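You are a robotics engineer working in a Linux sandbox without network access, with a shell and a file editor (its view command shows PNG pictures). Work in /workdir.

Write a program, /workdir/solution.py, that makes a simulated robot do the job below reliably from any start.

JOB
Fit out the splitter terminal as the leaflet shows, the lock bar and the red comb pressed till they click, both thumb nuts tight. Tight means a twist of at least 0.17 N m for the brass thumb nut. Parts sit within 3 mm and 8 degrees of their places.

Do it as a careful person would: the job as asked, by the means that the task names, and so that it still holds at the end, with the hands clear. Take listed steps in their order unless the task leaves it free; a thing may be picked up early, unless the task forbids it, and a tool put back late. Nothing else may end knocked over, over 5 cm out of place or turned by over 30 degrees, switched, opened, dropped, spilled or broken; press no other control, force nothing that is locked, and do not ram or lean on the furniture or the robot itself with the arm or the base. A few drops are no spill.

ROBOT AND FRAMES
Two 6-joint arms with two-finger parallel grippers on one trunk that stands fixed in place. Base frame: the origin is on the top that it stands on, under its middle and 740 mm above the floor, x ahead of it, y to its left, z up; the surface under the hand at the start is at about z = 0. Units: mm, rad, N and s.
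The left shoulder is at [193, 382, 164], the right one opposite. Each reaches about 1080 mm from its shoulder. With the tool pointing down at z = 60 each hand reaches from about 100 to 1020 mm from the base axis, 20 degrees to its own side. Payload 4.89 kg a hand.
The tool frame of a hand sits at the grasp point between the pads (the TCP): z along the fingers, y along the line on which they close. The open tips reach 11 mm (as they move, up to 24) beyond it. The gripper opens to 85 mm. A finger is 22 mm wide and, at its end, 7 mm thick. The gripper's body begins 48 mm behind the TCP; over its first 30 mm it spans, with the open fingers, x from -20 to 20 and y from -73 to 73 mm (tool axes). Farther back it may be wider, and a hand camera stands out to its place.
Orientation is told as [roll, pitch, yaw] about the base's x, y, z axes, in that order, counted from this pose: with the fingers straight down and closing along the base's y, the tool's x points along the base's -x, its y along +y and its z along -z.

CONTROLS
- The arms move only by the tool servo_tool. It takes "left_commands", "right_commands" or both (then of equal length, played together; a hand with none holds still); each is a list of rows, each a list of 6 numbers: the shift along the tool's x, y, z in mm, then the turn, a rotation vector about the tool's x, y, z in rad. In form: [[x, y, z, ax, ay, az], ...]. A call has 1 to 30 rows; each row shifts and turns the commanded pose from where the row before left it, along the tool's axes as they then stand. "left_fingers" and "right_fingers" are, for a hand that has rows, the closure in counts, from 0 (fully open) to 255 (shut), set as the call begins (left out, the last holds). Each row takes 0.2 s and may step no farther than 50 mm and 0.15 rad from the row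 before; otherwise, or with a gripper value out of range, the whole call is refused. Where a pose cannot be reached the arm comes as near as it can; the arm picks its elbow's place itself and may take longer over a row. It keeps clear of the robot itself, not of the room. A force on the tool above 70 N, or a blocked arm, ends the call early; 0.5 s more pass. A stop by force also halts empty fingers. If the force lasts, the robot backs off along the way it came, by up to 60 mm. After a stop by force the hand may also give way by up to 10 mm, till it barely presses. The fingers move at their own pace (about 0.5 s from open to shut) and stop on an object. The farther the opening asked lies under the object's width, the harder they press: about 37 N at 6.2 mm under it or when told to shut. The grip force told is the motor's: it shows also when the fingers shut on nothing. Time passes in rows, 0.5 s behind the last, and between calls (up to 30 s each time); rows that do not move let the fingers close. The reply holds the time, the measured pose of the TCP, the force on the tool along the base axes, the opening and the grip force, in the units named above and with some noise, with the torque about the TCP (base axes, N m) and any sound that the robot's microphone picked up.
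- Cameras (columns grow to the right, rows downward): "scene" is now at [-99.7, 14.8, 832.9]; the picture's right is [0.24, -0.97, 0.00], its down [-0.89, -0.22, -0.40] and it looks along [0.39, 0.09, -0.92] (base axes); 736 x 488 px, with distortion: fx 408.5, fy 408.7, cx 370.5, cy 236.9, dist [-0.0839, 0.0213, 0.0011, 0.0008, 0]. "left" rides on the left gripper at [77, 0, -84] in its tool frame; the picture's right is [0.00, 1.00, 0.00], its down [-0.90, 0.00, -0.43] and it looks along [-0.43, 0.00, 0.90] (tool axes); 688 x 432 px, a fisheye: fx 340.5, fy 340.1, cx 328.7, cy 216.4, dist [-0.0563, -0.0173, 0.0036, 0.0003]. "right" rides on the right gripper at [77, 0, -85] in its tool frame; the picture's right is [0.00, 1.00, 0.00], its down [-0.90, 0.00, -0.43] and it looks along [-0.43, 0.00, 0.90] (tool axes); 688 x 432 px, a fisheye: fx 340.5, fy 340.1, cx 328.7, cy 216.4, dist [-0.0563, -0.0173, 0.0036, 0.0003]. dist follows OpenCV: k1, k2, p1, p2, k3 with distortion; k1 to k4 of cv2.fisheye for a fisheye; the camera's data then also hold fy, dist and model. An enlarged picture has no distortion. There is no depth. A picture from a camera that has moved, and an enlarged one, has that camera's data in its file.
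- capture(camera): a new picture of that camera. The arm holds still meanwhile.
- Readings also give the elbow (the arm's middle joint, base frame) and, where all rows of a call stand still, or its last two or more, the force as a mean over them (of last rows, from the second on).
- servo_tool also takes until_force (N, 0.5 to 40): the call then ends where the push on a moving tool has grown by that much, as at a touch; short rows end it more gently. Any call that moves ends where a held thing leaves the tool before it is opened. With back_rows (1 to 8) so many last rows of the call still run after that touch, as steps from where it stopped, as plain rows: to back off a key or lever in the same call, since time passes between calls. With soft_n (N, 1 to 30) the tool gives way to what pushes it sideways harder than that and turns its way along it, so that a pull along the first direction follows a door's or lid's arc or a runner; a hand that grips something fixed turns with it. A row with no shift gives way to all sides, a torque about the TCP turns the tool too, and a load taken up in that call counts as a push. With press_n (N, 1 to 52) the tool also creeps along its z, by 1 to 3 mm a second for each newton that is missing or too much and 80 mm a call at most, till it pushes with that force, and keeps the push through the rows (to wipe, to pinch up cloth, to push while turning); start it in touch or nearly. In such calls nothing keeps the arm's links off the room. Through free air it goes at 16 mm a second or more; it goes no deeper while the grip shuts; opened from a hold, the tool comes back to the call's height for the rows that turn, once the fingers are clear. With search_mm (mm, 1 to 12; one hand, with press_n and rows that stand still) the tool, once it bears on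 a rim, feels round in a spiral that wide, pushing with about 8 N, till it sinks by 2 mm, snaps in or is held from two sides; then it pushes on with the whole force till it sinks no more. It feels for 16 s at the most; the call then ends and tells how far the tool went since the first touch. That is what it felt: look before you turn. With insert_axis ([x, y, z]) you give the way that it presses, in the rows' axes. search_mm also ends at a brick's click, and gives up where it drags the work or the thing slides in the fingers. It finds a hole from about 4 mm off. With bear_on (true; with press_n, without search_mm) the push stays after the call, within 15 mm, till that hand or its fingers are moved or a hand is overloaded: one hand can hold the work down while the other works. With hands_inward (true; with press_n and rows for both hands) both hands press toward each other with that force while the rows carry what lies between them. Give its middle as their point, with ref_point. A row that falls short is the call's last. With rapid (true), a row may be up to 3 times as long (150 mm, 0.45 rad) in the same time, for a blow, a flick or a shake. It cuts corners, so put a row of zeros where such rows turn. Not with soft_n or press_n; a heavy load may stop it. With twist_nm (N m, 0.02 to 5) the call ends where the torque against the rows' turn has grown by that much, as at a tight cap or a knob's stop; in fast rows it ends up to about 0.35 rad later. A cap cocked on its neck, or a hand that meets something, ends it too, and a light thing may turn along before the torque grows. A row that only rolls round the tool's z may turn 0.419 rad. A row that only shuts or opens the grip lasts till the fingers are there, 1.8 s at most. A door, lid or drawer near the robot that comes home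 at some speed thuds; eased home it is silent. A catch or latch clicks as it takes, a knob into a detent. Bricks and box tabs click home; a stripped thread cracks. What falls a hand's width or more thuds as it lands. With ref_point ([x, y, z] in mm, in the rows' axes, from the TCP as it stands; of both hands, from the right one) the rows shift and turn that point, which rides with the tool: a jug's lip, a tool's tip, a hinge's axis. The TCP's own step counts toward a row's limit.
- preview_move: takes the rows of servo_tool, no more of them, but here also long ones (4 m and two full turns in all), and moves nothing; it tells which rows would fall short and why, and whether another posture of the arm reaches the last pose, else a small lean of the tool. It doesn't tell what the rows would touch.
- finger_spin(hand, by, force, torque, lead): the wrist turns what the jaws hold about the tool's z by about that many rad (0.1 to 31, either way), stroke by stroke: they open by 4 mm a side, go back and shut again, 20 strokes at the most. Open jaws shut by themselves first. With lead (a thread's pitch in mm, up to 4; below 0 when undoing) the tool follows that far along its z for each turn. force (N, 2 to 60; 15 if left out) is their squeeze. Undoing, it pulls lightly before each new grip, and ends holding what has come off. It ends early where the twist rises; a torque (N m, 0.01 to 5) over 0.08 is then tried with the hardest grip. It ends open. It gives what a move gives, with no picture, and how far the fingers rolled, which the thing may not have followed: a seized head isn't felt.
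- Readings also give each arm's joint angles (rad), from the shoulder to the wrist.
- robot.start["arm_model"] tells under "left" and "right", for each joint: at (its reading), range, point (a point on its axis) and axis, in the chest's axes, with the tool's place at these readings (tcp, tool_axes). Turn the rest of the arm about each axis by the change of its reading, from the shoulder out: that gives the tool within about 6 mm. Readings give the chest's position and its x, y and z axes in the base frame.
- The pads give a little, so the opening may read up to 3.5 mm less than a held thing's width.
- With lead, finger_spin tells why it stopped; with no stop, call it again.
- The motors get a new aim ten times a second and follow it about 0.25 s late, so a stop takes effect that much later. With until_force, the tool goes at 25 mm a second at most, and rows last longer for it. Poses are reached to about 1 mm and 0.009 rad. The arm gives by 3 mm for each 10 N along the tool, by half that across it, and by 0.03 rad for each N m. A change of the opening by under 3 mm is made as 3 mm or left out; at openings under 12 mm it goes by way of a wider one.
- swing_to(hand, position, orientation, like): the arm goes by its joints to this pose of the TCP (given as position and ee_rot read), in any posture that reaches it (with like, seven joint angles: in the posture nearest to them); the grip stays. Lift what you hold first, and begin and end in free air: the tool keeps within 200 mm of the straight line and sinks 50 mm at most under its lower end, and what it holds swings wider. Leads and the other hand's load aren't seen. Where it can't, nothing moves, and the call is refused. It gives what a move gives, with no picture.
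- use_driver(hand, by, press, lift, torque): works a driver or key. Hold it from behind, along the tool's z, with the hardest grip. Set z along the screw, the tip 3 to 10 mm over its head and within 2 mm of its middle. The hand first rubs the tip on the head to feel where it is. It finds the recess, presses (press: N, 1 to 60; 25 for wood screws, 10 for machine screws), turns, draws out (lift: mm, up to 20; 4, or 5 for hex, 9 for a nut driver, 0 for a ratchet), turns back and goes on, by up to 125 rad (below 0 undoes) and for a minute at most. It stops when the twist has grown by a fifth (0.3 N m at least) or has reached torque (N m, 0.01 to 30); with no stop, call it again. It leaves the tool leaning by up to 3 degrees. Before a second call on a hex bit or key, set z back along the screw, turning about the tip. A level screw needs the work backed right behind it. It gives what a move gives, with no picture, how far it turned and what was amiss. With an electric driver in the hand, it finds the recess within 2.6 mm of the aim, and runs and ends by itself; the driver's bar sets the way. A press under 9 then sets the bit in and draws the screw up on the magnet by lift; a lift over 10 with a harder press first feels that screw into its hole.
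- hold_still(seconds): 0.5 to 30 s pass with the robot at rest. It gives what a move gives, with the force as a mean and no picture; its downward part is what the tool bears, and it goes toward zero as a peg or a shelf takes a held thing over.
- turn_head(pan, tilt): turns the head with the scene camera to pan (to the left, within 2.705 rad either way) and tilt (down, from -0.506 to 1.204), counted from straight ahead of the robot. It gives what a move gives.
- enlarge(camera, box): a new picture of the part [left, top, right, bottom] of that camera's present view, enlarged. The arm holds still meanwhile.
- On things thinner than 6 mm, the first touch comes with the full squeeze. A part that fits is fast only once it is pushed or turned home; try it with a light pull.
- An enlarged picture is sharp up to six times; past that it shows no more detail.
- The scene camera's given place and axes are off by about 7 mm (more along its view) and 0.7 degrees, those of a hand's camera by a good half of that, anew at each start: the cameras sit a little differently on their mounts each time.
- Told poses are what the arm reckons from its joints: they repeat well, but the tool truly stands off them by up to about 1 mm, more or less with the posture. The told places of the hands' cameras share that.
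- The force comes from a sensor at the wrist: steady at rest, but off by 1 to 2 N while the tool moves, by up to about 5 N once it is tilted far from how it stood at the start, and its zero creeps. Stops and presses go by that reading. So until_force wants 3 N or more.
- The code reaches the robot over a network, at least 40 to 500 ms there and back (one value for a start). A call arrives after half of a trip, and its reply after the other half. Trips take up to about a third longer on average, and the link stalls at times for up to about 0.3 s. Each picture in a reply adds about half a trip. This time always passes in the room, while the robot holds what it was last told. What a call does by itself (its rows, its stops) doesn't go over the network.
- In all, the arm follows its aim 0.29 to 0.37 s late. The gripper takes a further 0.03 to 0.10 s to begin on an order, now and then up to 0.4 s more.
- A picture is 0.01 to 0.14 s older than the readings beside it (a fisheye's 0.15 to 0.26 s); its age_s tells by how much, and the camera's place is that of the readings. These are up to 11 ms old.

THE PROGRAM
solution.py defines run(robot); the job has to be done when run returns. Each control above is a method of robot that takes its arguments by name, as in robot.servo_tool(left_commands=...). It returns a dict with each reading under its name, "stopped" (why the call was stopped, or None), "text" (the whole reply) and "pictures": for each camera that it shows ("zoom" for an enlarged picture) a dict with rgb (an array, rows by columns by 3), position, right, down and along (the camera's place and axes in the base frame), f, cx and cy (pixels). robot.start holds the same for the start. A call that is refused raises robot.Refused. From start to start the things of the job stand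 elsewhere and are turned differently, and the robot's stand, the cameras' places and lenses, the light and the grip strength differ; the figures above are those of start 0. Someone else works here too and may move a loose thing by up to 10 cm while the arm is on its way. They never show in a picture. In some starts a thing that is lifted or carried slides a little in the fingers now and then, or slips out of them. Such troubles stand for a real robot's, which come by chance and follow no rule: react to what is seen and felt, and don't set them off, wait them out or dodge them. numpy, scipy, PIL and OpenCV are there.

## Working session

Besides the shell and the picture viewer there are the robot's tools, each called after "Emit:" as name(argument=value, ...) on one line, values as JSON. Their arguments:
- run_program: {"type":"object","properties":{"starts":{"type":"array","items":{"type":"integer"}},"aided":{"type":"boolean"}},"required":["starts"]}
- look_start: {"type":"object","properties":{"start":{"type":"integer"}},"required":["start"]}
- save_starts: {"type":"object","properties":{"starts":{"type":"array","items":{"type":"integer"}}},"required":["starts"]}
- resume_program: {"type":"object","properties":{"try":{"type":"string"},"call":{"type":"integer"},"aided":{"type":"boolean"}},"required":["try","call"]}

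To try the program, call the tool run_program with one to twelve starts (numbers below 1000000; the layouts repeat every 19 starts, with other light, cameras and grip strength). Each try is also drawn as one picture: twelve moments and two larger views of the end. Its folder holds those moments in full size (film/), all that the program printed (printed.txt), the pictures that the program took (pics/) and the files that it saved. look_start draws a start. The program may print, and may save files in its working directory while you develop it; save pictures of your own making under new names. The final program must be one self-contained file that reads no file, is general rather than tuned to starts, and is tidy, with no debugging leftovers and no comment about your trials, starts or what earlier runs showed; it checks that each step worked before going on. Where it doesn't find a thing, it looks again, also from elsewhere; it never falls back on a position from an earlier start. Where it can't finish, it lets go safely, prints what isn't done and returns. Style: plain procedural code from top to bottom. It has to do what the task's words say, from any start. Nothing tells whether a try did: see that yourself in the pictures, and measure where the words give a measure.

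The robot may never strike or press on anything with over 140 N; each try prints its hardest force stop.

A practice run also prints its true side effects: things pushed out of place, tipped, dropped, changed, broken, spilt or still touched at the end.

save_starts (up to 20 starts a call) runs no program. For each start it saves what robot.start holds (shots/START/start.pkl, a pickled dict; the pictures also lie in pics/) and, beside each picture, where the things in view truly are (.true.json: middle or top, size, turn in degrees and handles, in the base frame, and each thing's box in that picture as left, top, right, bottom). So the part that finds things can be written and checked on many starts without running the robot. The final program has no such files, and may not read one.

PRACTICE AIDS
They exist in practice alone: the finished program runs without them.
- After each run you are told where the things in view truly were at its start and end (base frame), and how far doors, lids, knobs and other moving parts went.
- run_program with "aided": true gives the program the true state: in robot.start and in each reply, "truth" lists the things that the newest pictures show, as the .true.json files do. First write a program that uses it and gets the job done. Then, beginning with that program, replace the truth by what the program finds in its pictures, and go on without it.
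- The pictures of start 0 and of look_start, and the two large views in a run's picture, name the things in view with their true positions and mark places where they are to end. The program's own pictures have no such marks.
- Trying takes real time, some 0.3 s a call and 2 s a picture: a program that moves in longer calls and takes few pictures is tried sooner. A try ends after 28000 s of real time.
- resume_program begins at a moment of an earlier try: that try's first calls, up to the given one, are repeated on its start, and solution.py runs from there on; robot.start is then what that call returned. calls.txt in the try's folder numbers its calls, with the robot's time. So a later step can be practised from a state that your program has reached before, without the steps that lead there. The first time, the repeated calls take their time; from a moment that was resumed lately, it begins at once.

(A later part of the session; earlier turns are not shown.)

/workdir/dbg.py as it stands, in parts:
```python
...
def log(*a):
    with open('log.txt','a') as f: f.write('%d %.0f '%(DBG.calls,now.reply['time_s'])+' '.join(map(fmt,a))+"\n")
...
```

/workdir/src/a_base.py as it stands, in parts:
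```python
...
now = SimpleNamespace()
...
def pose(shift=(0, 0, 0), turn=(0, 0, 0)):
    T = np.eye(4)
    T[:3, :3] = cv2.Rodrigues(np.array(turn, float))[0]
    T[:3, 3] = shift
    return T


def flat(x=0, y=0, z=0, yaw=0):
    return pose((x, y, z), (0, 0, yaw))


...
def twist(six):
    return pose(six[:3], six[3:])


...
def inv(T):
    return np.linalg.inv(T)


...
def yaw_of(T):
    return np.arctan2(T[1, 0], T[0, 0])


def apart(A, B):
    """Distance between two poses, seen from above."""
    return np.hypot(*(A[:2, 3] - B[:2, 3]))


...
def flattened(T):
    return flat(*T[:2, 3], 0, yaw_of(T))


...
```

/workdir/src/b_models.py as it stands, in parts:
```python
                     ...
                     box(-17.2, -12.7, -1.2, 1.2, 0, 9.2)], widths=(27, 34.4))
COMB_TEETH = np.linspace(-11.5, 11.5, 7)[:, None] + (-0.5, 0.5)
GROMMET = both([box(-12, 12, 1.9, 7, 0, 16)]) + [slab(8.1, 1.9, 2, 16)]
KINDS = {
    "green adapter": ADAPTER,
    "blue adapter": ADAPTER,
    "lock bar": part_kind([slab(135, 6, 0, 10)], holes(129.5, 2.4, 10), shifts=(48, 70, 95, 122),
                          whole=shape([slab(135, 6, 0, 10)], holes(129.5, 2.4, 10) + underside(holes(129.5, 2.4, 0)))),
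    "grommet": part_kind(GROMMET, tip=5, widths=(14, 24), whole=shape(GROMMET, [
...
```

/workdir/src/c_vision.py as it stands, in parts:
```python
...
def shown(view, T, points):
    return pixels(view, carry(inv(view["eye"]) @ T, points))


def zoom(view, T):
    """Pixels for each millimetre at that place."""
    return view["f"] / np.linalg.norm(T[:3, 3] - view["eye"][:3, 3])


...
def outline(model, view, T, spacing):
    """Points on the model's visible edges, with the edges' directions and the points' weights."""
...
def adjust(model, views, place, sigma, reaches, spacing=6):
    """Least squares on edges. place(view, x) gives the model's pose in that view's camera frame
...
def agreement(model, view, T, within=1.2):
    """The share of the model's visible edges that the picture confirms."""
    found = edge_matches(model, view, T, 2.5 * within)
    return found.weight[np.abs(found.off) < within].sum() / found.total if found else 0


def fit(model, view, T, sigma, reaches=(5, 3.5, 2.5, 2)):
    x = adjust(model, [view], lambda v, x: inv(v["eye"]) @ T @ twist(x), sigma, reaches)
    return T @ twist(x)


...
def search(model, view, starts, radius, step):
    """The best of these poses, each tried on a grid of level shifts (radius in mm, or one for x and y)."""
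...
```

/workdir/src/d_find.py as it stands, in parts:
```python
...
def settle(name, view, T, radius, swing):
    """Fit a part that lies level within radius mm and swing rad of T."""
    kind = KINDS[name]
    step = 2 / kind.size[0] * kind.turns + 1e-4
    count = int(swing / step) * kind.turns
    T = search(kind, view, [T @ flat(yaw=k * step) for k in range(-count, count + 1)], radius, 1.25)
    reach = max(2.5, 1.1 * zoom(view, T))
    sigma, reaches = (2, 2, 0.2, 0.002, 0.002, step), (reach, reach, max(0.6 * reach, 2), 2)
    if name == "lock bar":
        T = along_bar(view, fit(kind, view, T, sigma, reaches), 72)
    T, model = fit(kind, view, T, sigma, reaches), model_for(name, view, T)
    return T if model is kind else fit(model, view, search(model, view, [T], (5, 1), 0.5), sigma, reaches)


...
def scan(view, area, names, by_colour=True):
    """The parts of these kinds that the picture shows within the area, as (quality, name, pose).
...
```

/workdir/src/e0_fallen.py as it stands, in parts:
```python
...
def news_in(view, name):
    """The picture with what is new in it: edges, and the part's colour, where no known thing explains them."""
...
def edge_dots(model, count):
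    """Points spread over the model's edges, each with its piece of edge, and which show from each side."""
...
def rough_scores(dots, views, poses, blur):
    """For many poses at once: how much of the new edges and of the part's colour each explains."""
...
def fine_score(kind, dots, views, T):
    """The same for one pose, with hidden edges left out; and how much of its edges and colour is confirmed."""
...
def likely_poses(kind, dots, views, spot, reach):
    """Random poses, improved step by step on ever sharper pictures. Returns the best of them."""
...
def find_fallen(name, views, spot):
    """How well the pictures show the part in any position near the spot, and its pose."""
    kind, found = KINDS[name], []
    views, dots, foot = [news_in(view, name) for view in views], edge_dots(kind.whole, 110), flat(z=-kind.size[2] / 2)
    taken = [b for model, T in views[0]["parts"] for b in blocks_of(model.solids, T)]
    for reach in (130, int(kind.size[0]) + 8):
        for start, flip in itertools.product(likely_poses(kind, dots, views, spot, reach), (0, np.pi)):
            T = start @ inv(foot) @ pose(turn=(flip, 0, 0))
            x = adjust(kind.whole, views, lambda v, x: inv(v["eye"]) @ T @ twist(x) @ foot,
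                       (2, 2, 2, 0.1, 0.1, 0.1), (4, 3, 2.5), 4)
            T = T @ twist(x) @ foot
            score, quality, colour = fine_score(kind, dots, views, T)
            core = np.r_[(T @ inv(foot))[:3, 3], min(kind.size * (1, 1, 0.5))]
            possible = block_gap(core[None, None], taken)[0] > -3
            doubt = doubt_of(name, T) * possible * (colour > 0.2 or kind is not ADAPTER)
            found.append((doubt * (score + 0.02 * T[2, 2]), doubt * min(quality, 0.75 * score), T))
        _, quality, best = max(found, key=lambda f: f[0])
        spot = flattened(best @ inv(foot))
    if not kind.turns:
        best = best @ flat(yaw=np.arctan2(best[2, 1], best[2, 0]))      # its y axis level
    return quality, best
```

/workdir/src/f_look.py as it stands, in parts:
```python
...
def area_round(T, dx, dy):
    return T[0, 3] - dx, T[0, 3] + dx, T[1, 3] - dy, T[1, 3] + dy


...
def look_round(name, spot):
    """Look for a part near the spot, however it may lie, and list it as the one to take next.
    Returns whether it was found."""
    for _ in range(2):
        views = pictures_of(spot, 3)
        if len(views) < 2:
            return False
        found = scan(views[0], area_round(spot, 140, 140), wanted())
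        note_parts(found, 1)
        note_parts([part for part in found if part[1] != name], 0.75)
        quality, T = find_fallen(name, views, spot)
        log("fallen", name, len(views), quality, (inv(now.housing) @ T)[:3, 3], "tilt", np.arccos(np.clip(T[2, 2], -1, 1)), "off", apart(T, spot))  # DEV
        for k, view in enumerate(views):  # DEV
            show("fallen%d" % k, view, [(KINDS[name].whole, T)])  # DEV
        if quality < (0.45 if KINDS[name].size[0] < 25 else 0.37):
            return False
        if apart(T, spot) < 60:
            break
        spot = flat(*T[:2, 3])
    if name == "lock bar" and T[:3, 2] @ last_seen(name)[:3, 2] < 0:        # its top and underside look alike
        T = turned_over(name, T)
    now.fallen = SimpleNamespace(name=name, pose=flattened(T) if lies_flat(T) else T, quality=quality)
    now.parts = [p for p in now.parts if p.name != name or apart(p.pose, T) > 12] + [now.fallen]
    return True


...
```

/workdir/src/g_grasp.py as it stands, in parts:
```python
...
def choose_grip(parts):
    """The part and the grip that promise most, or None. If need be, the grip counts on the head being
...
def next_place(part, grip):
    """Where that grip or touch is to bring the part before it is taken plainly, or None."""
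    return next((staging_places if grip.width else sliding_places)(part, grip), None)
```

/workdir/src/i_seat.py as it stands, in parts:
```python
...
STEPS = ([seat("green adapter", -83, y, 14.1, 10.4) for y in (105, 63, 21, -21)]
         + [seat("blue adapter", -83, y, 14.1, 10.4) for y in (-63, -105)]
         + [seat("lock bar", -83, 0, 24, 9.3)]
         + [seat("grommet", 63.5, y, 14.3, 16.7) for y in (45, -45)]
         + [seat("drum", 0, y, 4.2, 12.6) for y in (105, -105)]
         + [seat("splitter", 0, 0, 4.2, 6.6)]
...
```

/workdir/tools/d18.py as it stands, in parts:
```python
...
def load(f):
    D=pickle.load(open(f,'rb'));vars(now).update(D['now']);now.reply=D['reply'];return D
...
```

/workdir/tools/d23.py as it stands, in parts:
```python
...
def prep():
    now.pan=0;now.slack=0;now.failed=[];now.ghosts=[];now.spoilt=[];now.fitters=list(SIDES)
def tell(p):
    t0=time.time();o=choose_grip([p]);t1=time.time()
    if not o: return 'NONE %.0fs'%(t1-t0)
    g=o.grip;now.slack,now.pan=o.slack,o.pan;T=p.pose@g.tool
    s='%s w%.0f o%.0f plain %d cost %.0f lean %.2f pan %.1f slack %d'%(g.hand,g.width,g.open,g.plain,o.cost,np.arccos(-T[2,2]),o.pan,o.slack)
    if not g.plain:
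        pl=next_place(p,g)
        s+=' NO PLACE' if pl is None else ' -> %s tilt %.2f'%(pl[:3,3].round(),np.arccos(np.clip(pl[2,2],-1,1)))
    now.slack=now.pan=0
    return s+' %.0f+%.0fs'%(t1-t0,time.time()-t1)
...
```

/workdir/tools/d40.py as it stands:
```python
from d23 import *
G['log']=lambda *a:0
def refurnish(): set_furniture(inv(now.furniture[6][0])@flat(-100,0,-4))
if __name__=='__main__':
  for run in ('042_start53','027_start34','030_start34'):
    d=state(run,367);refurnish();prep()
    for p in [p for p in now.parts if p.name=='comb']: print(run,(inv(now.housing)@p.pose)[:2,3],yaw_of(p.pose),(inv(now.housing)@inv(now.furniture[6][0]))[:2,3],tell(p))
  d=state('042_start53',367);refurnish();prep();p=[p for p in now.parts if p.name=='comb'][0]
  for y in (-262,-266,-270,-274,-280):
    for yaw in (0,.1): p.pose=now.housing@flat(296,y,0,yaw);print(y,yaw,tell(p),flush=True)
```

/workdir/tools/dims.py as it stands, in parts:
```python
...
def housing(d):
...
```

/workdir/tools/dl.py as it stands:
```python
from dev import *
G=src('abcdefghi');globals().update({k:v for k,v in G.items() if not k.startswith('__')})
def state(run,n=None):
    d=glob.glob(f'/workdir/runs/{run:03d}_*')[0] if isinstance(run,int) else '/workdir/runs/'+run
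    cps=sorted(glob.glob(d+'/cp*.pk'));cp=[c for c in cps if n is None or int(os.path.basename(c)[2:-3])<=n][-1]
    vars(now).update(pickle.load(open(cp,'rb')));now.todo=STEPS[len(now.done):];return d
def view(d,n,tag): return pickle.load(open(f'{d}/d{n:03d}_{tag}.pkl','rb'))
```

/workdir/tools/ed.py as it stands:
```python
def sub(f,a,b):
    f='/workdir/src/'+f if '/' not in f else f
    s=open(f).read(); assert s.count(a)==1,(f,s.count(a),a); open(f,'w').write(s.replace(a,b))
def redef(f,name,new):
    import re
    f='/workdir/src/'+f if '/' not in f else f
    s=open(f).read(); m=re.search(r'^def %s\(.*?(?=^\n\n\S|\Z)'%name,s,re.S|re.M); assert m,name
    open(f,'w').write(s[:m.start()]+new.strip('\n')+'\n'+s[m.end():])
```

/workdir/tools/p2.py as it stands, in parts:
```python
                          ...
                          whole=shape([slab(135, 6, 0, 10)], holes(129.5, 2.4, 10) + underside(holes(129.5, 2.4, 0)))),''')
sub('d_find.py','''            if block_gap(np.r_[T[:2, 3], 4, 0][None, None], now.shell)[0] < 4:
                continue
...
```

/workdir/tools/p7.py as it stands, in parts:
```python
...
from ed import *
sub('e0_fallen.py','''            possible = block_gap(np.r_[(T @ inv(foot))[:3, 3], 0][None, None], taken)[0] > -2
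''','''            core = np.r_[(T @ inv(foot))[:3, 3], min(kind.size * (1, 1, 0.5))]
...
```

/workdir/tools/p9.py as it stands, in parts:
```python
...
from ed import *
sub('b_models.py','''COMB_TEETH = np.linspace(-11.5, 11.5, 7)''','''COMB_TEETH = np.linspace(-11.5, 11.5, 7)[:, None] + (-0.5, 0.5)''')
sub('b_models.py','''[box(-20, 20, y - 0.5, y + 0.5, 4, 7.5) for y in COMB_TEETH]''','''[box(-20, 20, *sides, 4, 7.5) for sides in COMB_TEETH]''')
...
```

```bash
cd /workdir; ls runs/042_start53 | head -150 | tr '\n' ' '; ./mk; OMP_NUM_THREADS=1 timeout 500 python tools/d40.py
```

```text
calls.txt cp038.pk cp055.pk cp074.pk cp119.pk cp141.pk cp159.pk cp181.pk cp206.pk cp224.pk cp247.pk cp265.pk cp282.pk cp299.pk cp317.pk cp334.pk cp367.pk d038_tile0.pkl d038_tile1.pkl d038_tile2.pkl d038_tile3.pkl d038_tile4.pkl d038_tile5.pkl d041_look.jpg d041_look.pkl d046_grip.jpg d046_grip.pkl d050_load.jpg d050_load.pkl d055_seated.jpg d055_seated.pkl d059_look.jpg d059_look.pkl d064_grip.jpg d064_grip.pkl d069_load.jpg d069_load.pkl d074_seated.jpg d074_seated.pkl d077_look.jpg d077_look.pkl d093_fallen0.jpg d093_fallen0.pkl d093_fallen1.jpg d093_fallen1.pkl d093_fallen2.jpg d093_fallen2.pkl d103_fallen0.jpg d103_fallen0.pkl d103_fallen1.jpg d103_fallen1.pkl d103_fallen2.jpg d103_fallen2.pkl d110_grip.jpg d110_grip.pkl d114_load.jpg d114_load.pkl d119_seated.jpg d119_seated.pkl d123_look.jpg d123_look.pkl d128_grip.jpg d128_grip.pkl d132_load.jpg d132_load.pkl d136_load.jpg d136_load.pkl d141_seated.jpg d141_seated.pkl d145_look.jpg d145_look.pkl d150_grip.jpg d150_grip.pkl d154_load.jpg d154_load.pkl d159_seated.jpg d159_seated.pkl d162_look.jpg d162_look.pkl d167_grip.jpg d167_grip.pkl d171_load.jpg d171_load.pkl d175_load.jpg d175_load.pkl d181_seated.jpg d181_seated.pkl d185_look.jpg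 d185_look.pkl d190_grip.jpg d190_grip.pkl d194_load.jpg d194_load.pkl d206_seated.jpg d206_seated.pkl d210_look.jpg d210_look.pkl d215_grip.jpg d215_grip.pkl d219_load.jpg d219_load.pkl d224_seated.jpg d224_seated.pkl d228_look.jpg d228_look.pkl d233_grip.jpg d233_grip.pkl d238_load.jpg d238_load.pkl d242_load.jpg d242_load.pkl d247_seated.jpg d247_seated.pkl d251_look.jpg d251_look.pkl d256_grip.jpg d256_grip.pkl d260_load.jpg d260_load.pkl d265_seated.jpg d265_seated.pkl d268_look.jpg d268_look.pkl d273_grip.jpg d273_grip.pkl d277_load.jpg d277_load.pkl d282_seated.jpg d282_seated.pkl d285_look.jpg d285_look.pkl d290_grip.jpg d290_grip.pkl d294_load.jpg d294_load.pkl d299_seated.jpg d299_seated.pkl d303_look.jpg d303_look.pkl d308_grip.jpg d308_grip.pkl d312_load.jpg d312_load.pkl d317_seated.jpg d317_seated.pkl d320_look.jpg d320_look.pkl d325_grip.jpg d325_grip.pkl d329_load.jpg 042_start53 [ 296.42 -275.33] -0.042104993051419355 [279.49 -15.77] right w0 o0 plain 0 cost 76 lean 0.30 pan 0.0 slack 0 NO PLACE 2+2s
027_start34 [ 292.95 -267.01] -2.9548495878878684 [279.81 -15.82] right w0 o0 plain 0 cost 79 lean 0.48 pan 0.0 slack 0 -> [ 533. -330.   -0.] tilt 0.00 3+3s
030_start34 [ 297.99 -260.3 ] 2.9223196000761034 [279.7  -15.91] right w0 o0 plain 0 cost 82 lean 0.77 pan 0.0 slack 0 -> [ 537. -335.    0.] tilt 0.00 3+8s
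-262 0 right w0 o0 plain 0 cost 79 lean 0.69 pan 0.0 slack 0 -> [ 539. -356.   -0.] tilt 0.00 3+6s
-262 0.1 right w0 o0 plain 0 cost 79 lean 0.30 pan 0.0 slack 0 NO PLACE 2+1s
-266 0 right w0 o0 plain 0 cost 78 lean 0.69 pan 0.0 slack 0 -> [ 536. -336.   -0.] tilt 0.00 3+5s
-266 0.1 right w0 o0 plain 0 cost 80 lean 0.40 pan 0.0 slack 0 -> [ 570. -359.   -0.] tilt 0.00 3+4s
-270 0 right w0 o0 plain 0 cost 80 lean 0.69 pan 0.0 slack 0 -> [ 536. -340.   -0.] tilt 0.00 3+5s
-270 0.1 right w0 o0 plain 0 cost 80 lean 0.40 pan 0.0 slack 0 -> [ 536. -349.   -0.] tilt 0.00 3+6s
-274 0 right w0 o0 plain 0 cost 79 lean 0.30 pan 0.0 slack 0 NO PLACE 3+2s
-274 0.1 right w0 o0 plain 0 cost 80 lean 0.77 pan 0.0 slack 0 -> [ 584. -362.   -0.] tilt 0.00 3+6s
-280 0 right w0 o0 plain 0 cost 76 lean 0.20 pan 0.0 slack 0 -> [ 587. -375.   -0.] tilt 0.00 2+5s
-280 0.1 right w0 o0 plain 0 cost 73 lean 0.00 pan 0.0 slack 0 -> [ 602. -370.   -0.] tilt 0.00 2+2s
```

```bash
cd /workdir; ls runs/042_start53 | grep fallen | tail -20 | tr '\n' ' '; cat tools/mj.py; python tools/mj.py 042_start53 3 500 377 459; python - <<'E'
import pickle,cv2,numpy as np
v=pickle.load(open('/workdir/runs/042_start53/d038_tile3.pkl','rb'))
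cv2.imwrite('/workdir/v/b.png',cv2.resize(v['rgb'][...,::-1],None,fx=1.4,fy=1.4))
E
```

```text
d411_fallen2.jpg d411_fallen2.pkl d427_fallen0.jpg d427_fallen0.pkl d427_fallen1.jpg d427_fallen1.pkl d427_fallen2.jpg d427_fallen2.pkl d443_fallen0.jpg d443_fallen0.pkl d443_fallen1.jpg d443_fallen1.pkl d443_fallen2.jpg d443_fallen2.pkl d459_fallen0.jpg d459_fallen0.pkl d459_fallen1.jpg d459_fallen1.pkl d459_fallen2.jpg d459_fallen2.pkl import sys,glob,cv2,os
sys.path.insert(0,'/workdir/tools')
from dev import *
for f in glob.glob('/workdir/v/*'): os.remove(f)
d=glob.glob('/workdir/runs/'+sys.argv[1]+'*')[0];cols=int(sys.argv[2]);size=int(sys.argv[3])
fs=[f for p in sys.argv[4:] for f in sorted(glob.glob(d+'/d'+p+'*.jpg'))]
sheet([label(cv2.imread(f),os.path.basename(f)[:-4]) for f in fs],cols,'/workdir/v/a.png',size)
```

View /workdir/v/a.png

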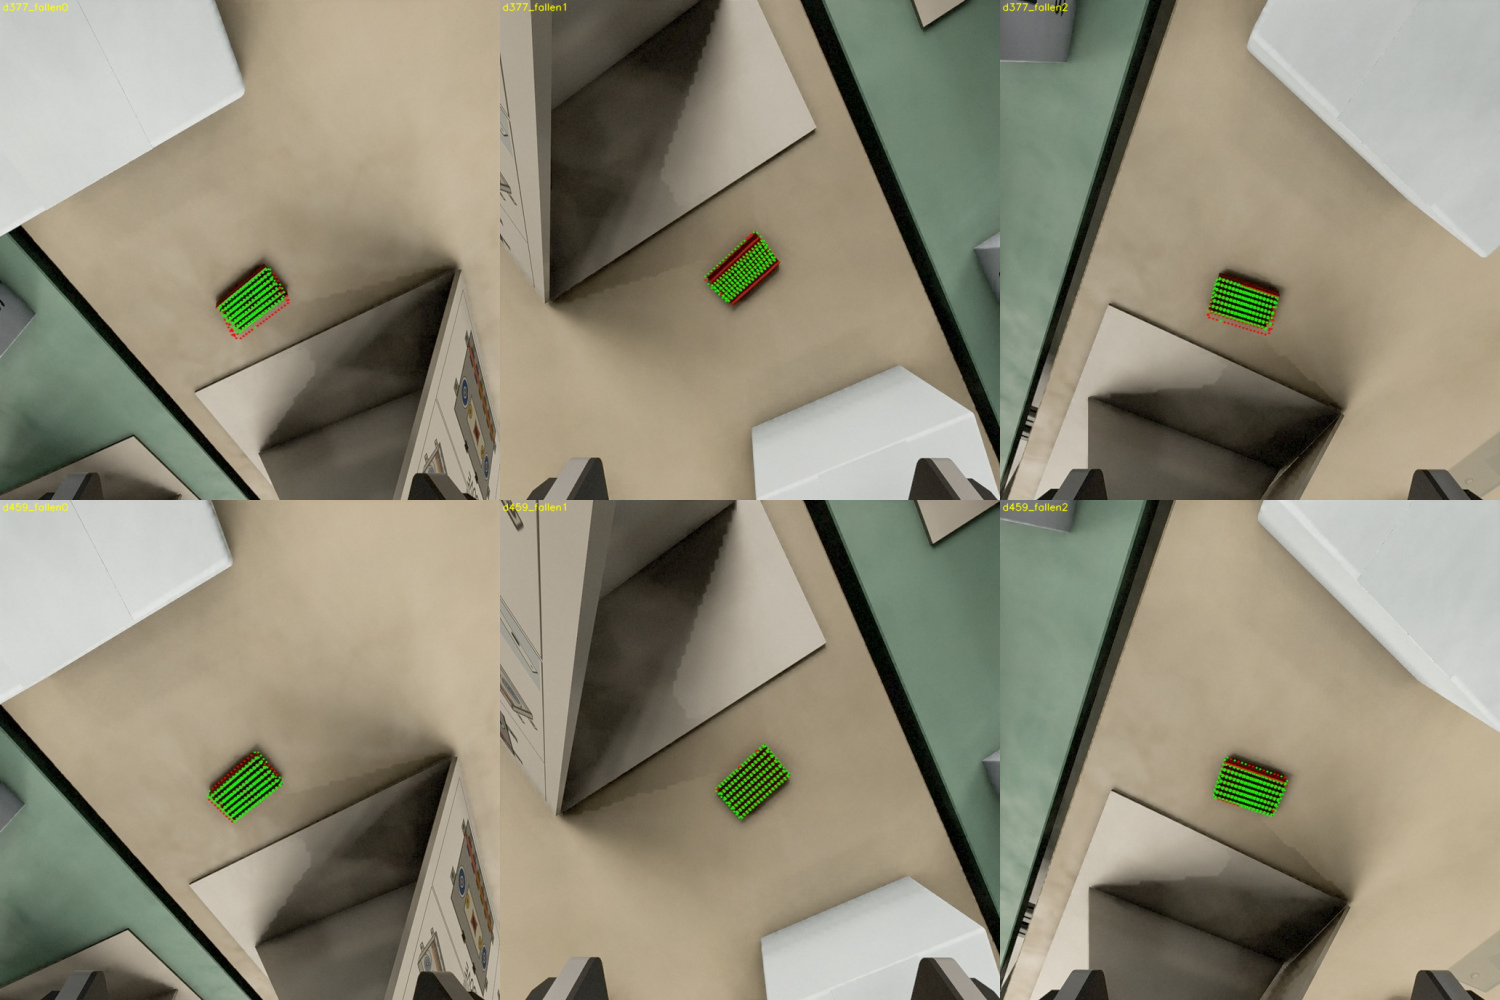

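View /workdir/v/b.png

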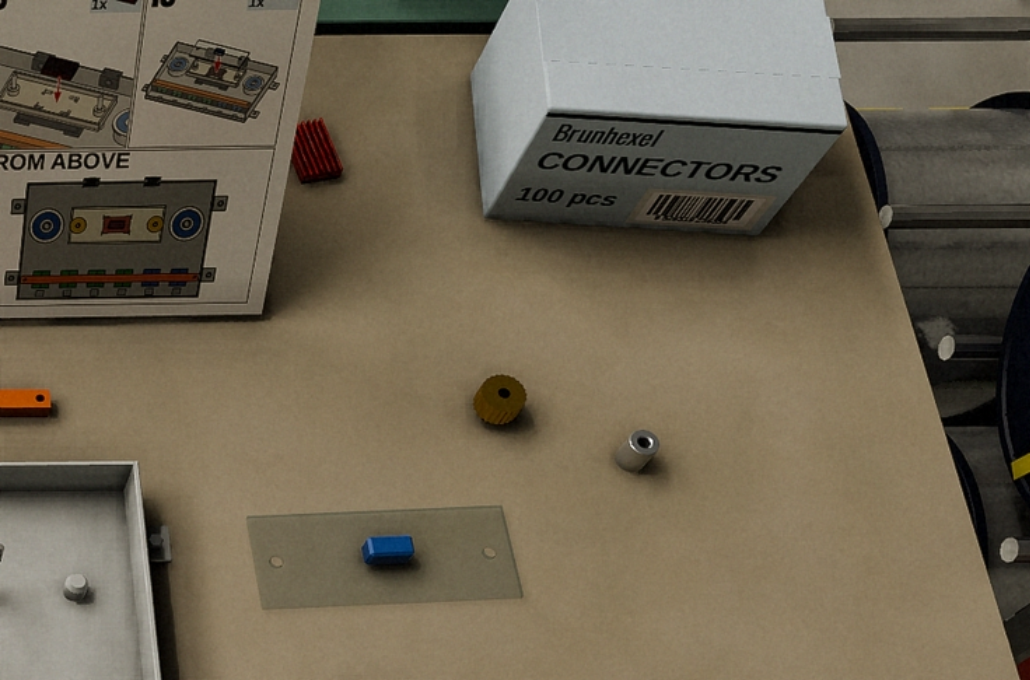

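```bash
cd /workdir; cat > tools/d41.py <<'E'
from d40 import *
import sys
def rounds(p,n=12):
    prep();out=[];t0=time.time()
    for k in range(n):
        o=choose_grip([p])
        if not o: out.append('NONE');break
        g=o.grip;now.slack,now.pan=o.slack,o.pan
        pl=None if g.plain else next_place(p,g)
        now.slack=now.pan=0
        if g.plain or pl is not None:
            out.append('%s w%d lean %.2f cost %d -> %s'%(g.hand,g.width,np.arccos(-(p.pose@g.tool)[2,2]),o.cost,None if pl is None else (inv(now.housing)@pl)[:2,3].round()));break
        out.append('x');now.failed.append((g,p.pose@g.tool))
    return ' '.join(out)+' %.0fs'%(time.time()-t0)
if __name__=='__main__':
  d=state('042_start53',367);refurnish();prep();p=[p for p in now.parts if p.name=='comb'][0]
  cases=[(x,y,yaw) for x in (290,300) for y in (-256,-262,-268,-275) for yaw in (-.2,0,.2)]
  for x,y,yaw in cases[int(sys.argv[1])::2]:
    p.pose=now.housing@flat(x,y,0,yaw);print(x,y,yaw,rounds(p),flush=True)
E
(OMP_NUM_THREADS=1 timeout 550 python tools/d41.py 0 > /tmp/o0 2>&1 &) ; OMP_NUM_THREADS=1 timeout 550 python tools/d41.py 1 > /tmp/o1 2>&1; sleep 20; cat /tmp/o0 /tmp/o1
```

```text
290 -256 -0.2 right w0 lean 0.46 cost 81 -> [ 225. -260.] 7s
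290 -256 0.2 right w0 lean 0.46 cost 81 -> [ 197. -275.] 7s
290 -262 0 right w0 lean 0.69 cost 78 -> [ 195. -262.] 12s
290 -268 -0.2 x right w0 lean 0.48 cost 91 -> [ 226. -255.] 11s
290 -268 0.2 x right w0 lean 0.48 cost 91 -> [ 195. -262.] 12s
290 -275 0 right w0 lean 0.48 cost 79 -> [ 227. -292.] 10s
300 -256 -0.2 right w0 lean 0.46 cost 80 -> [ 205. -262.] 6s
300 -256 0.2 right w0 lean 0.46 cost 80 -> [ 207. -275.] 8s
300 -262 0 right w0 lean 0.69 cost 79 -> [ 190. -262.] 9s
300 -268 -0.2 x x right w0 lean 0.77 cost 105 -> [ 207. -249.] 23s
290 -256 0 right w0 lean 0.66 cost 78 -> [ 195. -256.] 8s
290 -262 -0.2 right w0 lean 0.66 cost 80 -> [ 210. -267.] 7s
290 -262 0.2 right w0 lean 0.66 cost 79 -> [ 195. -256.] 8s
290 -268 0 right w0 lean 0.40 cost 78 -> [ 213. -289.] 8s
290 -275 -0.2 right w0 lean 0.30 cost 76 -> [ 210. -280.] 5s
290 -275 0.2 right w0 lean 0.30 cost 76 -> [ 256. -282.] 3s
300 -256 0 right w0 lean 0.66 cost 80 -> [ 190. -256.] 7s
300 -262 -0.2 right w0 lean 0.77 cost 81 -> [ 301. -282.] 11s
300 -262 0.2 right w0 lean 0.48 cost 81 -> [ 190. -255.] 10s
300 -268 0 right w0 lean 0.69 cost 78 -> [ 190. -268.] 13s
300 -275 -0.2 right w0 lean 0.20 cost 77 -> [ 291. -293.] 5s
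300 -275 0.2 right w0 lean 0.20 cost 78 -> [ 269. -291.] 7s
```

```bash
cd /workdir; cat /tmp/o0 /tmp/o1; pgrep -af d41; cat exp.py | wc -c; ls runs | tail -3
```

```text
290 -256 -0.2 right w0 lean 0.46 cost 81 -> [ 225. -260.] 7s
290 -256 0.2 right w0 lean 0.46 cost 81 -> [ 197. -275.] 7s
290 -262 0 right w0 lean 0.69 cost 78 -> [ 195. -262.] 12s
290 -268 -0.2 x right w0 lean 0.48 cost 91 -> [ 226. -255.] 11s
290 -268 0.2 x right w0 lean 0.48 cost 91 -> [ 195. -262.] 12s
290 -275 0 right w0 lean 0.48 cost 79 -> [ 227. -292.] 10s
300 -256 -0.2 right w0 lean 0.46 cost 80 -> [ 205. -262.] 6s
300 -256 0.2 right w0 lean 0.46 cost 80 -> [ 207. -275.] 8s
300 -262 0 right w0 lean 0.69 cost 79 -> [ 190. -262.] 9s
300 -268 -0.2 x x right w0 lean 0.77 cost 105 -> [ 207. -249.] 23s
300 -268 0.2 x right w0 lean 0.77 cost 94 -> [ 236. -281.] 14s
300 -275 0 x right w0 lean 0.20 cost 88 -> [ 237. -292.] 12s
290 -256 0 right w0 lean 0.66 cost 78 -> [ 195. -256.] 8s
290 -262 -0.2 right w0 lean 0.66 cost 80 -> [ 210. -267.] 7s
290 -262 0.2 right w0 lean 0.66 cost 79 -> [ 195. -256.] 8s
290 -268 0 right w0 lean 0.40 cost 78 -> [ 213. -289.] 8s
290 -275 -0.2 right w0 lean 0.30 cost 76 -> [ 210. -280.] 5s
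290 -275 0.2 right w0 lean 0.30 cost 76 -> [ 256. -282.] 3s
300 -256 0 right w0 lean 0.66 cost 80 -> [ 190. -256.] 7s
300 -262 -0.2 right w0 lean 0.77 cost 81 -> [ 301. -282.] 11s
300 -262 0.2 right w0 lean 0.48 cost 81 -> [ 190. -255.] 10s
300 -268 0 right w0 lean 0.69 cost 78 -> [ 190. -268.] 13s
300 -275 -0.2 right w0 lean 0.20 cost 77 -> [ 291. -293.] 5s
300 -275 0.2 right w0 lean 0.20 cost 78 -> [ 269. -291.] 7s
0
042_start66
042_start67
042_start68
```

```bash
cd /workdir; cat > tools/d42.py <<'E'
from d40 import *
name='comb';kind=KINDS[name]
for n in (377,393,459):
    d=state('042_start53',367);refurnish();prep();now.parts=[p for p in now.parts if p.name!='comb']
    raw=[view(d,n,'fallen%d'%k) for k in range(3)];T0=raw[0]['items'][0]
    views=[news_in(v,name) for v in raw];dots=edge_dots(kind.whole,110);foot=flat(z=-kind.size[2]/2)
    found=scan(raw[0],area_round(T0,140,140),['comb'])
    print(n,'scan',[(round(q,2),(inv(now.housing)@T)[:3,3],round(yaw_of(T),2)) for q,_,T in found])
    print('  told',fine_score(kind,dots,views,T0))
    for start in [f[2] for f in found[:1]]+list(likely_poses(kind,dots,views,flattened(T0),28)):
        T=start@inv(foot)
        x=adjust(kind.whole,views,lambda v,x:inv(v['eye'])@T@twist(x)@foot,(2,2,2,.1,.1,.1),(4,3,2.5),4);T=T@twist(x)@foot
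        print('  ',(inv(now.housing)@T)[:3,3],'tilt %.2f'%np.arccos(np.clip(T[2,2],-1,1)),np.array(fine_score(kind,dots,views,T)),rough_scores(dots,views,T[None],round(.6*zoom(views[0],T0),1)))
E
OMP_NUM_THREADS=1 timeout 550 python tools/d42.py
```

```text
377 scan [(np.float64(0.66), array([ 293.35, -266.13,    0.19]), np.float64(0.2))]
  told (np.float64(4.50141513026788), np.float64(0.7772152133015312), np.float32(0.9261071))
   [ 294.44 -266.76    0.89] tilt 0.05 [4.51 0.79 0.87] [5.7]
   [ 295.62 -270.39    1.05] tilt 0.05 [5.5  0.9  0.98] [6.65]
   [ 295.67 -272.78    4.56] tilt 0.70 [2.96 0.68 0.97] [4.4]
   [ 294.97 -265.28    5.83] tilt 0.89 [4.24 0.74 0.93] [6.13]
   [ 295.53 -269.99   10.16] tilt 1.47 [2.67 0.68 0.96] [3.24]
   [ 295.84 -266.58   10.36] tilt 2.24 [2.14 0.71 0.97] [2.37]
   [ 295.56 -268.49   10.9 ] tilt 2.45 [2.13 0.69 0.97] [2.34]
   [ 295.7  -269.93    7.1 ] tilt 3.04 [2.22 0.73 0.98] [2.31]
393 scan [(np.float64(0.58), array([ 295.63, -269.67,    0.19]), np.float64(0.2))]
  told (np.float64(4.544927013975445), np.float64(0.7809722414494128), np.float32(0.928077))
   [ 295.92 -270.36    0.8 ] tilt 0.05 [5.61 0.92 0.98] [6.6]
   [ 295.88 -270.4     0.85] tilt 0.05 [5.61 0.92 0.98] [6.6]
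   [ 295.93 -272.85    4.53] tilt 0.72 [3.   0.68 0.97] [3.52]
   [ 295.09 -265.87    5.93] tilt 0.81 [4.25 0.74 0.93] [6.02]
   [ 295.23 -264.66    5.5 ] tilt 1.47 [2.77 0.77 0.96] [3.53]
   [ 295.15 -266.25    9.86] tilt 2.28 [2.17 0.74 0.97] [2.34]
   [ 295.72 -268.43   10.62] tilt 2.42 [2.12 0.68 0.97] [2.31]
   [ 295.86 -269.85    8.23] tilt 2.93 [2.16 0.68 0.98] [2.33]
459 scan [(np.float64(0.61), array([ 294.94, -265.92,    0.19]), np.float64(0.2))]
  told (np.float64(5.622422822026222), np.float64(0.9201475203831406), np.float32(0.97943264))
   [ 295.15 -266.5     0.77] tilt 0.04 [4.61 0.81 0.86] [5.65]
   [ 295.83 -270.37    0.95] tilt 0.05 [5.63 0.92 0.98] [6.61]
   [ 296.51 -272.53    4.11] tilt 0.70 [3.53 0.72 0.97] [6.15]
   [ 295.02 -265.75    5.37] tilt 0.79 [4.27 0.74 0.92] [5.98]
   [ 295.43 -267.3     7.44] tilt 1.38 [3.39 0.71 0.96] [3.7]
   [ 294.76 -266.22    9.38] tilt 2.28 [2.19 0.76 0.97] [2.32]
   [ 295.99 -268.29   10.42] tilt 2.43 [2.15 0.71 0.97] [2.38]
   [ 295.83 -269.63    7.57] tilt 2.94 [2.19 0.7  0.98] [2.33]
```

```bash
cd /workdir; cat > tools/p11.py <<'E'
import sys; sys.path.insert(0,'/workdir/tools')
from ed import *
sub('b_models.py','COMB_TEETH = np.linspace(-11.5, 11.5, 7)[:, None] + (-0.5, 0.5)','COMB_PITCH = 23 / 6\nCOMB_TEETH = COMB_PITCH * np.arange(-3, 4)[:, None] + (-0.5, 0.5)')
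sub('e0_fallen.py','''    for reach in (130, int(kind.size[0]) + 8):
        for start, flip in itertools.product(likely_poses(kind, dots, views, spot, reach), (0, np.pi)):
            T = start @ inv(foot) @ pose(turn=(flip, 0, 0))
''','''    look_alikes = [pose(), pose(turn=(np.pi, 0, 0))] + [flat(0, COMB_PITCH), flat(0, -COMB_PITCH)] * (name == "comb")
    for reach in (130, int(kind.size[0]) + 8):
        for start, change in itertools.product(likely_poses(kind, dots, views, spot, reach), look_alikes):
            T = start @ inv(foot) @ change
''')
E
python tools/p11.py; cat > tools/d43.py <<'E'
from dl import *
import sys
G['log']=lambda *a:0
cases=[]
for lg in sorted(glob.glob('/workdir/runs/0[234]*/log.txt')):
    for l in open(lg):
        w=l.split()
        if w[2:4]==['fallen','comb'] and float(w[5])>.45 and not('039_start48' in lg and int(w[0])>530): cases.append((os.path.dirname(lg),int(w[0]),' '.join(w[5:])))
print(len(cases))
for d,n,old in cases[int(sys.argv[1])::2]:
    try:
        state(os.path.basename(d),n);raw=[view(d,n,'fallen%d'%k) for k in range(3)]
    except Exception as e: continue
    now.done=STEPS[:15] if len(now.done)>=14 else now.done;now.ghosts=[];now.parts=[p for p in now.parts if p.name!='comb']
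    q,T=find_fallen('comb',raw,flat(*raw[0]['items'][0][:2,3]+(3,-4)))
    print(d[-11:],n,old,' | %.2f %s %.2f'%(q,(inv(now.housing)@T)[:3,3].round(1),np.arccos(np.clip(T[2,2],-1,1))),flush=True)
E
cat > tools/d44.py <<'E'
from dl import *
G['log']=lambda *a:0
K=KINDS['comb']
for lg in sorted(glob.glob('/workdir/runs/0[34]*/log.txt')):
    d=os.path.dirname(lg)
    for l in open(lg):
        w=l.split()
        if w[2:4]==['look','comb'] and float(w[4])>.3:
            n=int(w[0])
            try: state(os.path.basename(d),n);v=view(d,n,'look')
            except Exception as e: continue
            ps=[p for p in now.parts if p.name=='comb']
            if not ps or not v['items']: continue
            T=min(v['items'],key=lambda T:apart(T,ps[0].pose))
            if apart(T,ps[0].pose)>15: continue
            A=fit(K.near,v,search(K.near,v,[T],(5,1),.5),(2,2,.2,.002,.002,.1),(3,3,2,2))
            B=fit(K.near,v,search(K.near,v,[T],(5,5),.5),(2,2,.2,.002,.002,.1),(3,3,2,2))
            print(d[-11:],n,w[4],(inv(A)@B)[:2,3].round(1),'%.2f %.2f'%(agreement(K.near,v,A),agreement(K.near,v,B)),'from survey',(inv(ps[0].pose)@A)[:2,3].round(1),flush=True)
E
(OMP_NUM_THREADS=1 timeout 560 python tools/d43.py 0 > /tmp/o0 2>&1 &) ; OMP_NUM_THREADS=1 timeout 200 python tools/d44.py;  OMP_NUM_THREADS=1 timeout 360 python tools/d43.py 1 > /tmp/o1 2>&1; cat /tmp/o0 /tmp/o1
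```

```text
030_start36 779 0.62 [0. 0.] 0.71 0.71 from survey [-0.2 -8.2]
038_start39 349 0.56 [ 0. -0.] 0.60 0.60 from survey [-1.3 -0.8]
038_start40 399 0.52 [0. 0.] 0.87 0.87 from survey [1.  0.7]
038_start41 420 0.76 [-0.  0.] 0.78 0.78 from survey [-3.9 -3.9]
038_start42 423 0.86 [ 0. -0.] 0.86 0.86 from survey [-0.2  0. ]
038_start43 424 0.85 [0. 0.] 0.84 0.84 from survey [2.2 0.1]
038_start44 370 0.77 [ 0. -0.] 0.77 0.77 from survey [0.2 0.2]
038_start45 385 0.90 [-0.  0.] 0.91 0.91 from survey [ 0.8 -0. ]
038_start46 366 0.92 [0. 0.] 0.92 0.92 from survey [-2.4 -0.5]
038_start47 362 0.52 [ 0.8 -3.8] 0.53 0.51 from survey [-5.  -1.7]
039_start48 382 0.79 [-0.  0.] 0.80 0.80 from survey [0.3 0.3]
039_start49 350 0.91 [0. 0.] 0.91 0.91 from survey [-0.6 -0.5]
039_start50 435 0.86 [-0. -0.] 0.86 0.86 from survey [-2.5  1.4]
039_start51 374 0.93 [ 0. -0.] 0.93 0.93 from survey [-0.2  1.6]
039_start52 409 0.91 [-0.  0.] 0.91 0.91 from survey [-1.3 -0. ]
039_start54 538 0.84 [-0.   3.8] 0.84 0.91 from survey [ 0.1 -3.6]
039_start55 473 0.74 [ 0. -0.] 0.67 0.67 from survey [-0.4 -4.4]
039_start56 465 0.82 [0.  3.8] 0.82 0.84 from survey [ 1.  -3.8]
039_start57 420 1.00 [ 0. -0.] 0.94 0.94 from survey [1.9 1. ]
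039_start57 432 0.92 [-0.  0.] 0.92 0.92 from survey [ -2.8 -10.1]
040_start48 601 0.90 [0. 0.] 0.89 0.89 from survey [-0.2  1.3]
042_start58 342 0.61 [-0.  0.] 0.75 0.75 from survey [-1.8 -1. ]
042_start59 454 0.74 [ 0. -0.] 0.89 0.89 from survey [0.7 0.2]
042_start60 366 0.74 [-0.  -3.7] 0.81 0.88 from survey [ 3.1 -4.7]
042_start61 400 0.79 [0. 0.] 0.79 0.79 from survey [ 1.7 -1.5]
042_start62 429 0.81 [-0. -0.] 0.83 0.83 from survey [2.4 0. ]
042_start63 400 0.93 [-0.  0.] 0.93 0.93 from survey [-0.1  2.9]
042_start64 376 0.94 [0. 0.] 0.94 0.94 from survey [-0.9  1.6]
042_start65 370 0.84 [0.  3.8] 0.85 0.98 from survey [-2.2 -3.5]
042_start66 327 0.83 [-0.  0.] 0.84 0.84 from survey [-2.9 -3.6]
042_start67 369 0.94 [-0.  0.] 0.93 0.93 from survey [0.  3.8]
042_start68 315 0.88 [-0.  0.] 0.88 0.88 from survey [0.4 1.1]
27
030_start34 821 0.79 [38.61 -94.79 23.7 ] tilt 2.49 off 22.80  | 0.76 [ 38.6 -94.8  23.7] 2.49
030_start34 865 0.53 [120.87 -73.99 8.96] tilt 3.09 off 1.51  | 0.69 [120.8 -74.    9. ] 3.09
030_start34 908 0.56 [122.07 -49.11 8.58] tilt 3.11 off 0.89  | 0.74 [122.1 -49.1   8.6] 3.11
030_start34 946 0.63 [121.97 -22.01 21.57] tilt 1.57 off 2.21  | 0.61 [122.  -22.   21.4] 1.58
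030_start36 826 0.78 [-165.91 -74.52 8.25] tilt 3.12 off 0.65  | 0.76 [-166.   -74.5    8.3] 3.12
039_start48 401 0.87 [4.56 0.24 27.7 ] tilt 0.17 off 4.35  | 0.89 [ 4.5  0.3 27.6] 0.11
039_start48 452 0.70 [-0.22 -0.01 19.05] tilt 0.02 off 0.09  | 0.90 [ 0.2  0.  26.1] 0.03
039_start48 529 0.64 [1.16 -2.14 25.57] tilt 0.18 off 2.43  | 0.76 [ 0.1 -2.2 26.7] 0.12
040_start48 513 0.87 [121.31 -112.94 0.26] tilt 0.21 off 11.90  | 0.90 [ 121.6 -112.3    1. ] 0.05
041_start48 434 0.78 [0.62 0.53 22.92] tilt 0.23 off 0.82  | 0.89 [-0.6  0.1 27.8] 0.04
042_start53 393 0.78 [294.92 -266.1 6.98] tilt 0.87 off 0.34  | 0.92 [ 295.9 -270.4    0.9] 0.05
042_start53 427 0.77 [294.76 -265.86 5.69] tilt 0.80 off 0.40  | 0.92 [ 295.6 -270.4    0.8] 0.05
27
030_start34 841 0.61 [120.5 -84.07 20.85] tilt 1.58 off 10.11  | 0.59 [121.5 -84.1  20.9] 1.58
030_start34 885 0.55 [122.35 -64.87 21.2 ] tilt 1.57 off 9.56  | 0.62 [123.3 -72.4  21.5] 1.57
030_start34 925 0.78 [134.5 -9.65 9.21] tilt 3.13 off 8.19  | 0.76 [134.5  -9.6   9.2] 3.13
030_start36 802 0.69 [-42.75 -85.19 16.84] tilt 1.57 off 20.70  | 0.47 [-36.2 -93.2  17.4] 1.81
030_start36 846 0.76 [-166.64 -74.37 20.79] tilt 1.56 off 0.83  | 0.74 [-166.1  -74.4   20.8] 1.56
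039_start48 435 0.88 [-0.31 0. 27.82] tilt 0.05 off 0.16  | 0.92 [-0.2  0.1 27.7] 0.01
039_start48 474 0.85 [121.78 -100.31 -0.25] tilt 0.19 off 0.19  | 0.92 [ 122.  -100.1    0.6] 0.06
040_start48 495 0.87 [120.88 -101.05 -0.08] tilt 0.19 off 2.05  | 0.92 [ 120.8 -100.7    0.8] 0.06
040_start48 533 0.88 [123.88 -122.82 0.07] tilt 0.21 off 10.21  | 0.93 [ 123.9 -122.2    0.9] 0.06
042_start53 377 0.78 [294.61 -265.96 7.31] tilt 0.91 off 9.55  | 0.91 [ 295.7 -270.4    1. ] 0.05
042_start53 411 0.77 [294.98 -266.2 7.8 ] tilt 0.86 off 0.12  | 0.91 [ 295.7 -270.7    1.5] 0.07
042_start53 443 0.77 [295.25 -266.06 6.68] tilt 0.83 off 0.53  | 0.92 [ 295.8 -270.6    0.8] 0.06
042_start62 447 0.80 [71.34 -448.73 1.2 ] tilt 0.04 off 1.24  | 0.80 [  71.4 -448.5    1.1] 0.04
```

```bash
cd /workdir; python - <<'E'
import sys; sys.path.insert(0,'/workdir/tools')
from ed import *
sub('d_find.py','search(model, view, [T], (5, 1), 0.5)','search(model, view, [T], 5, 0.5)')
E
cat > tools/d45.py <<'E'
from dl import *
G['log']=lambda *a:0
d=state('030_start36',802);raw=[view(d,802,'fallen%d'%k) for k in range(3)]
now.done=STEPS[:15];now.ghosts=[];now.parts=[p for p in now.parts if p.name!='comb']
T0=raw[0]['items'][0];kind=KINDS['comb'];views=[news_in(v,'comb') for v in raw];dots=edge_dots(kind.whole,110)
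print('old',fine_score(kind,dots,views,T0))
res=[T0]
for off in ((0,0),(3,-4),(-5,6)):
    q,T=find_fallen('comb',raw,flat(*T0[:2,3]+off));print(off,q,(inv(now.housing)@T)[:3,3],np.arccos(T[2,2]),fine_score(kind,dots,views,T));res.append(T)
ims=[]
for T in (res[0],res[2]):
  for v in raw:
    im=(255*(v['rgb'][...,::-1]/255.)**.6).astype(np.uint8);c=shown(v,T0,[0,0,4]).astype(int);r=70
    im=cv2.resize(cv2.getRectSubPix(im,(2*r,2*r),(float(c[0]),float(c[1]))),None,fx=3,fy=3,interpolation=cv2.INTER_CUBIC)
    for u in shown(v,T,outline(kind.whole,v,T,3)[0]): cv2.circle(im,tuple(((u-c+r)*3).astype(int).tolist()),1,(0,255,0),-1)
    ims.append(im)
cv2.imwrite('/workdir/v/a.png',np.vstack([np.hstack(ims[:3]),np.hstack(ims[3:])]))
E
OMP_NUM_THREADS=1 python tools/d45.py
```

```text
old (np.float64(2.0494034566003987), np.float64(0.671445145791092), np.float32(0.9413776))
(0, 0) 0.46635159964889067 [-44.71 -82.35  18.46] 1.9004660706882717 (np.float64(1.8119044272873535), np.float64(0.46635159964889067), np.float32(0.94357497))
(3, -4) 0.4712292157771834 [-36.24 -93.2   17.38] 1.8107868007626715 (np.float64(1.8084770971444073), np.float64(0.4712292157771834), np.float32(0.9394657))
(-5, 6) 0.5032172592009785 [-36.22 -93.45  17.54] 1.8285590712956725 (np.float64(1.8376419403712585), np.float64(0.5032172592009785), np.float32(0.93618315))
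```

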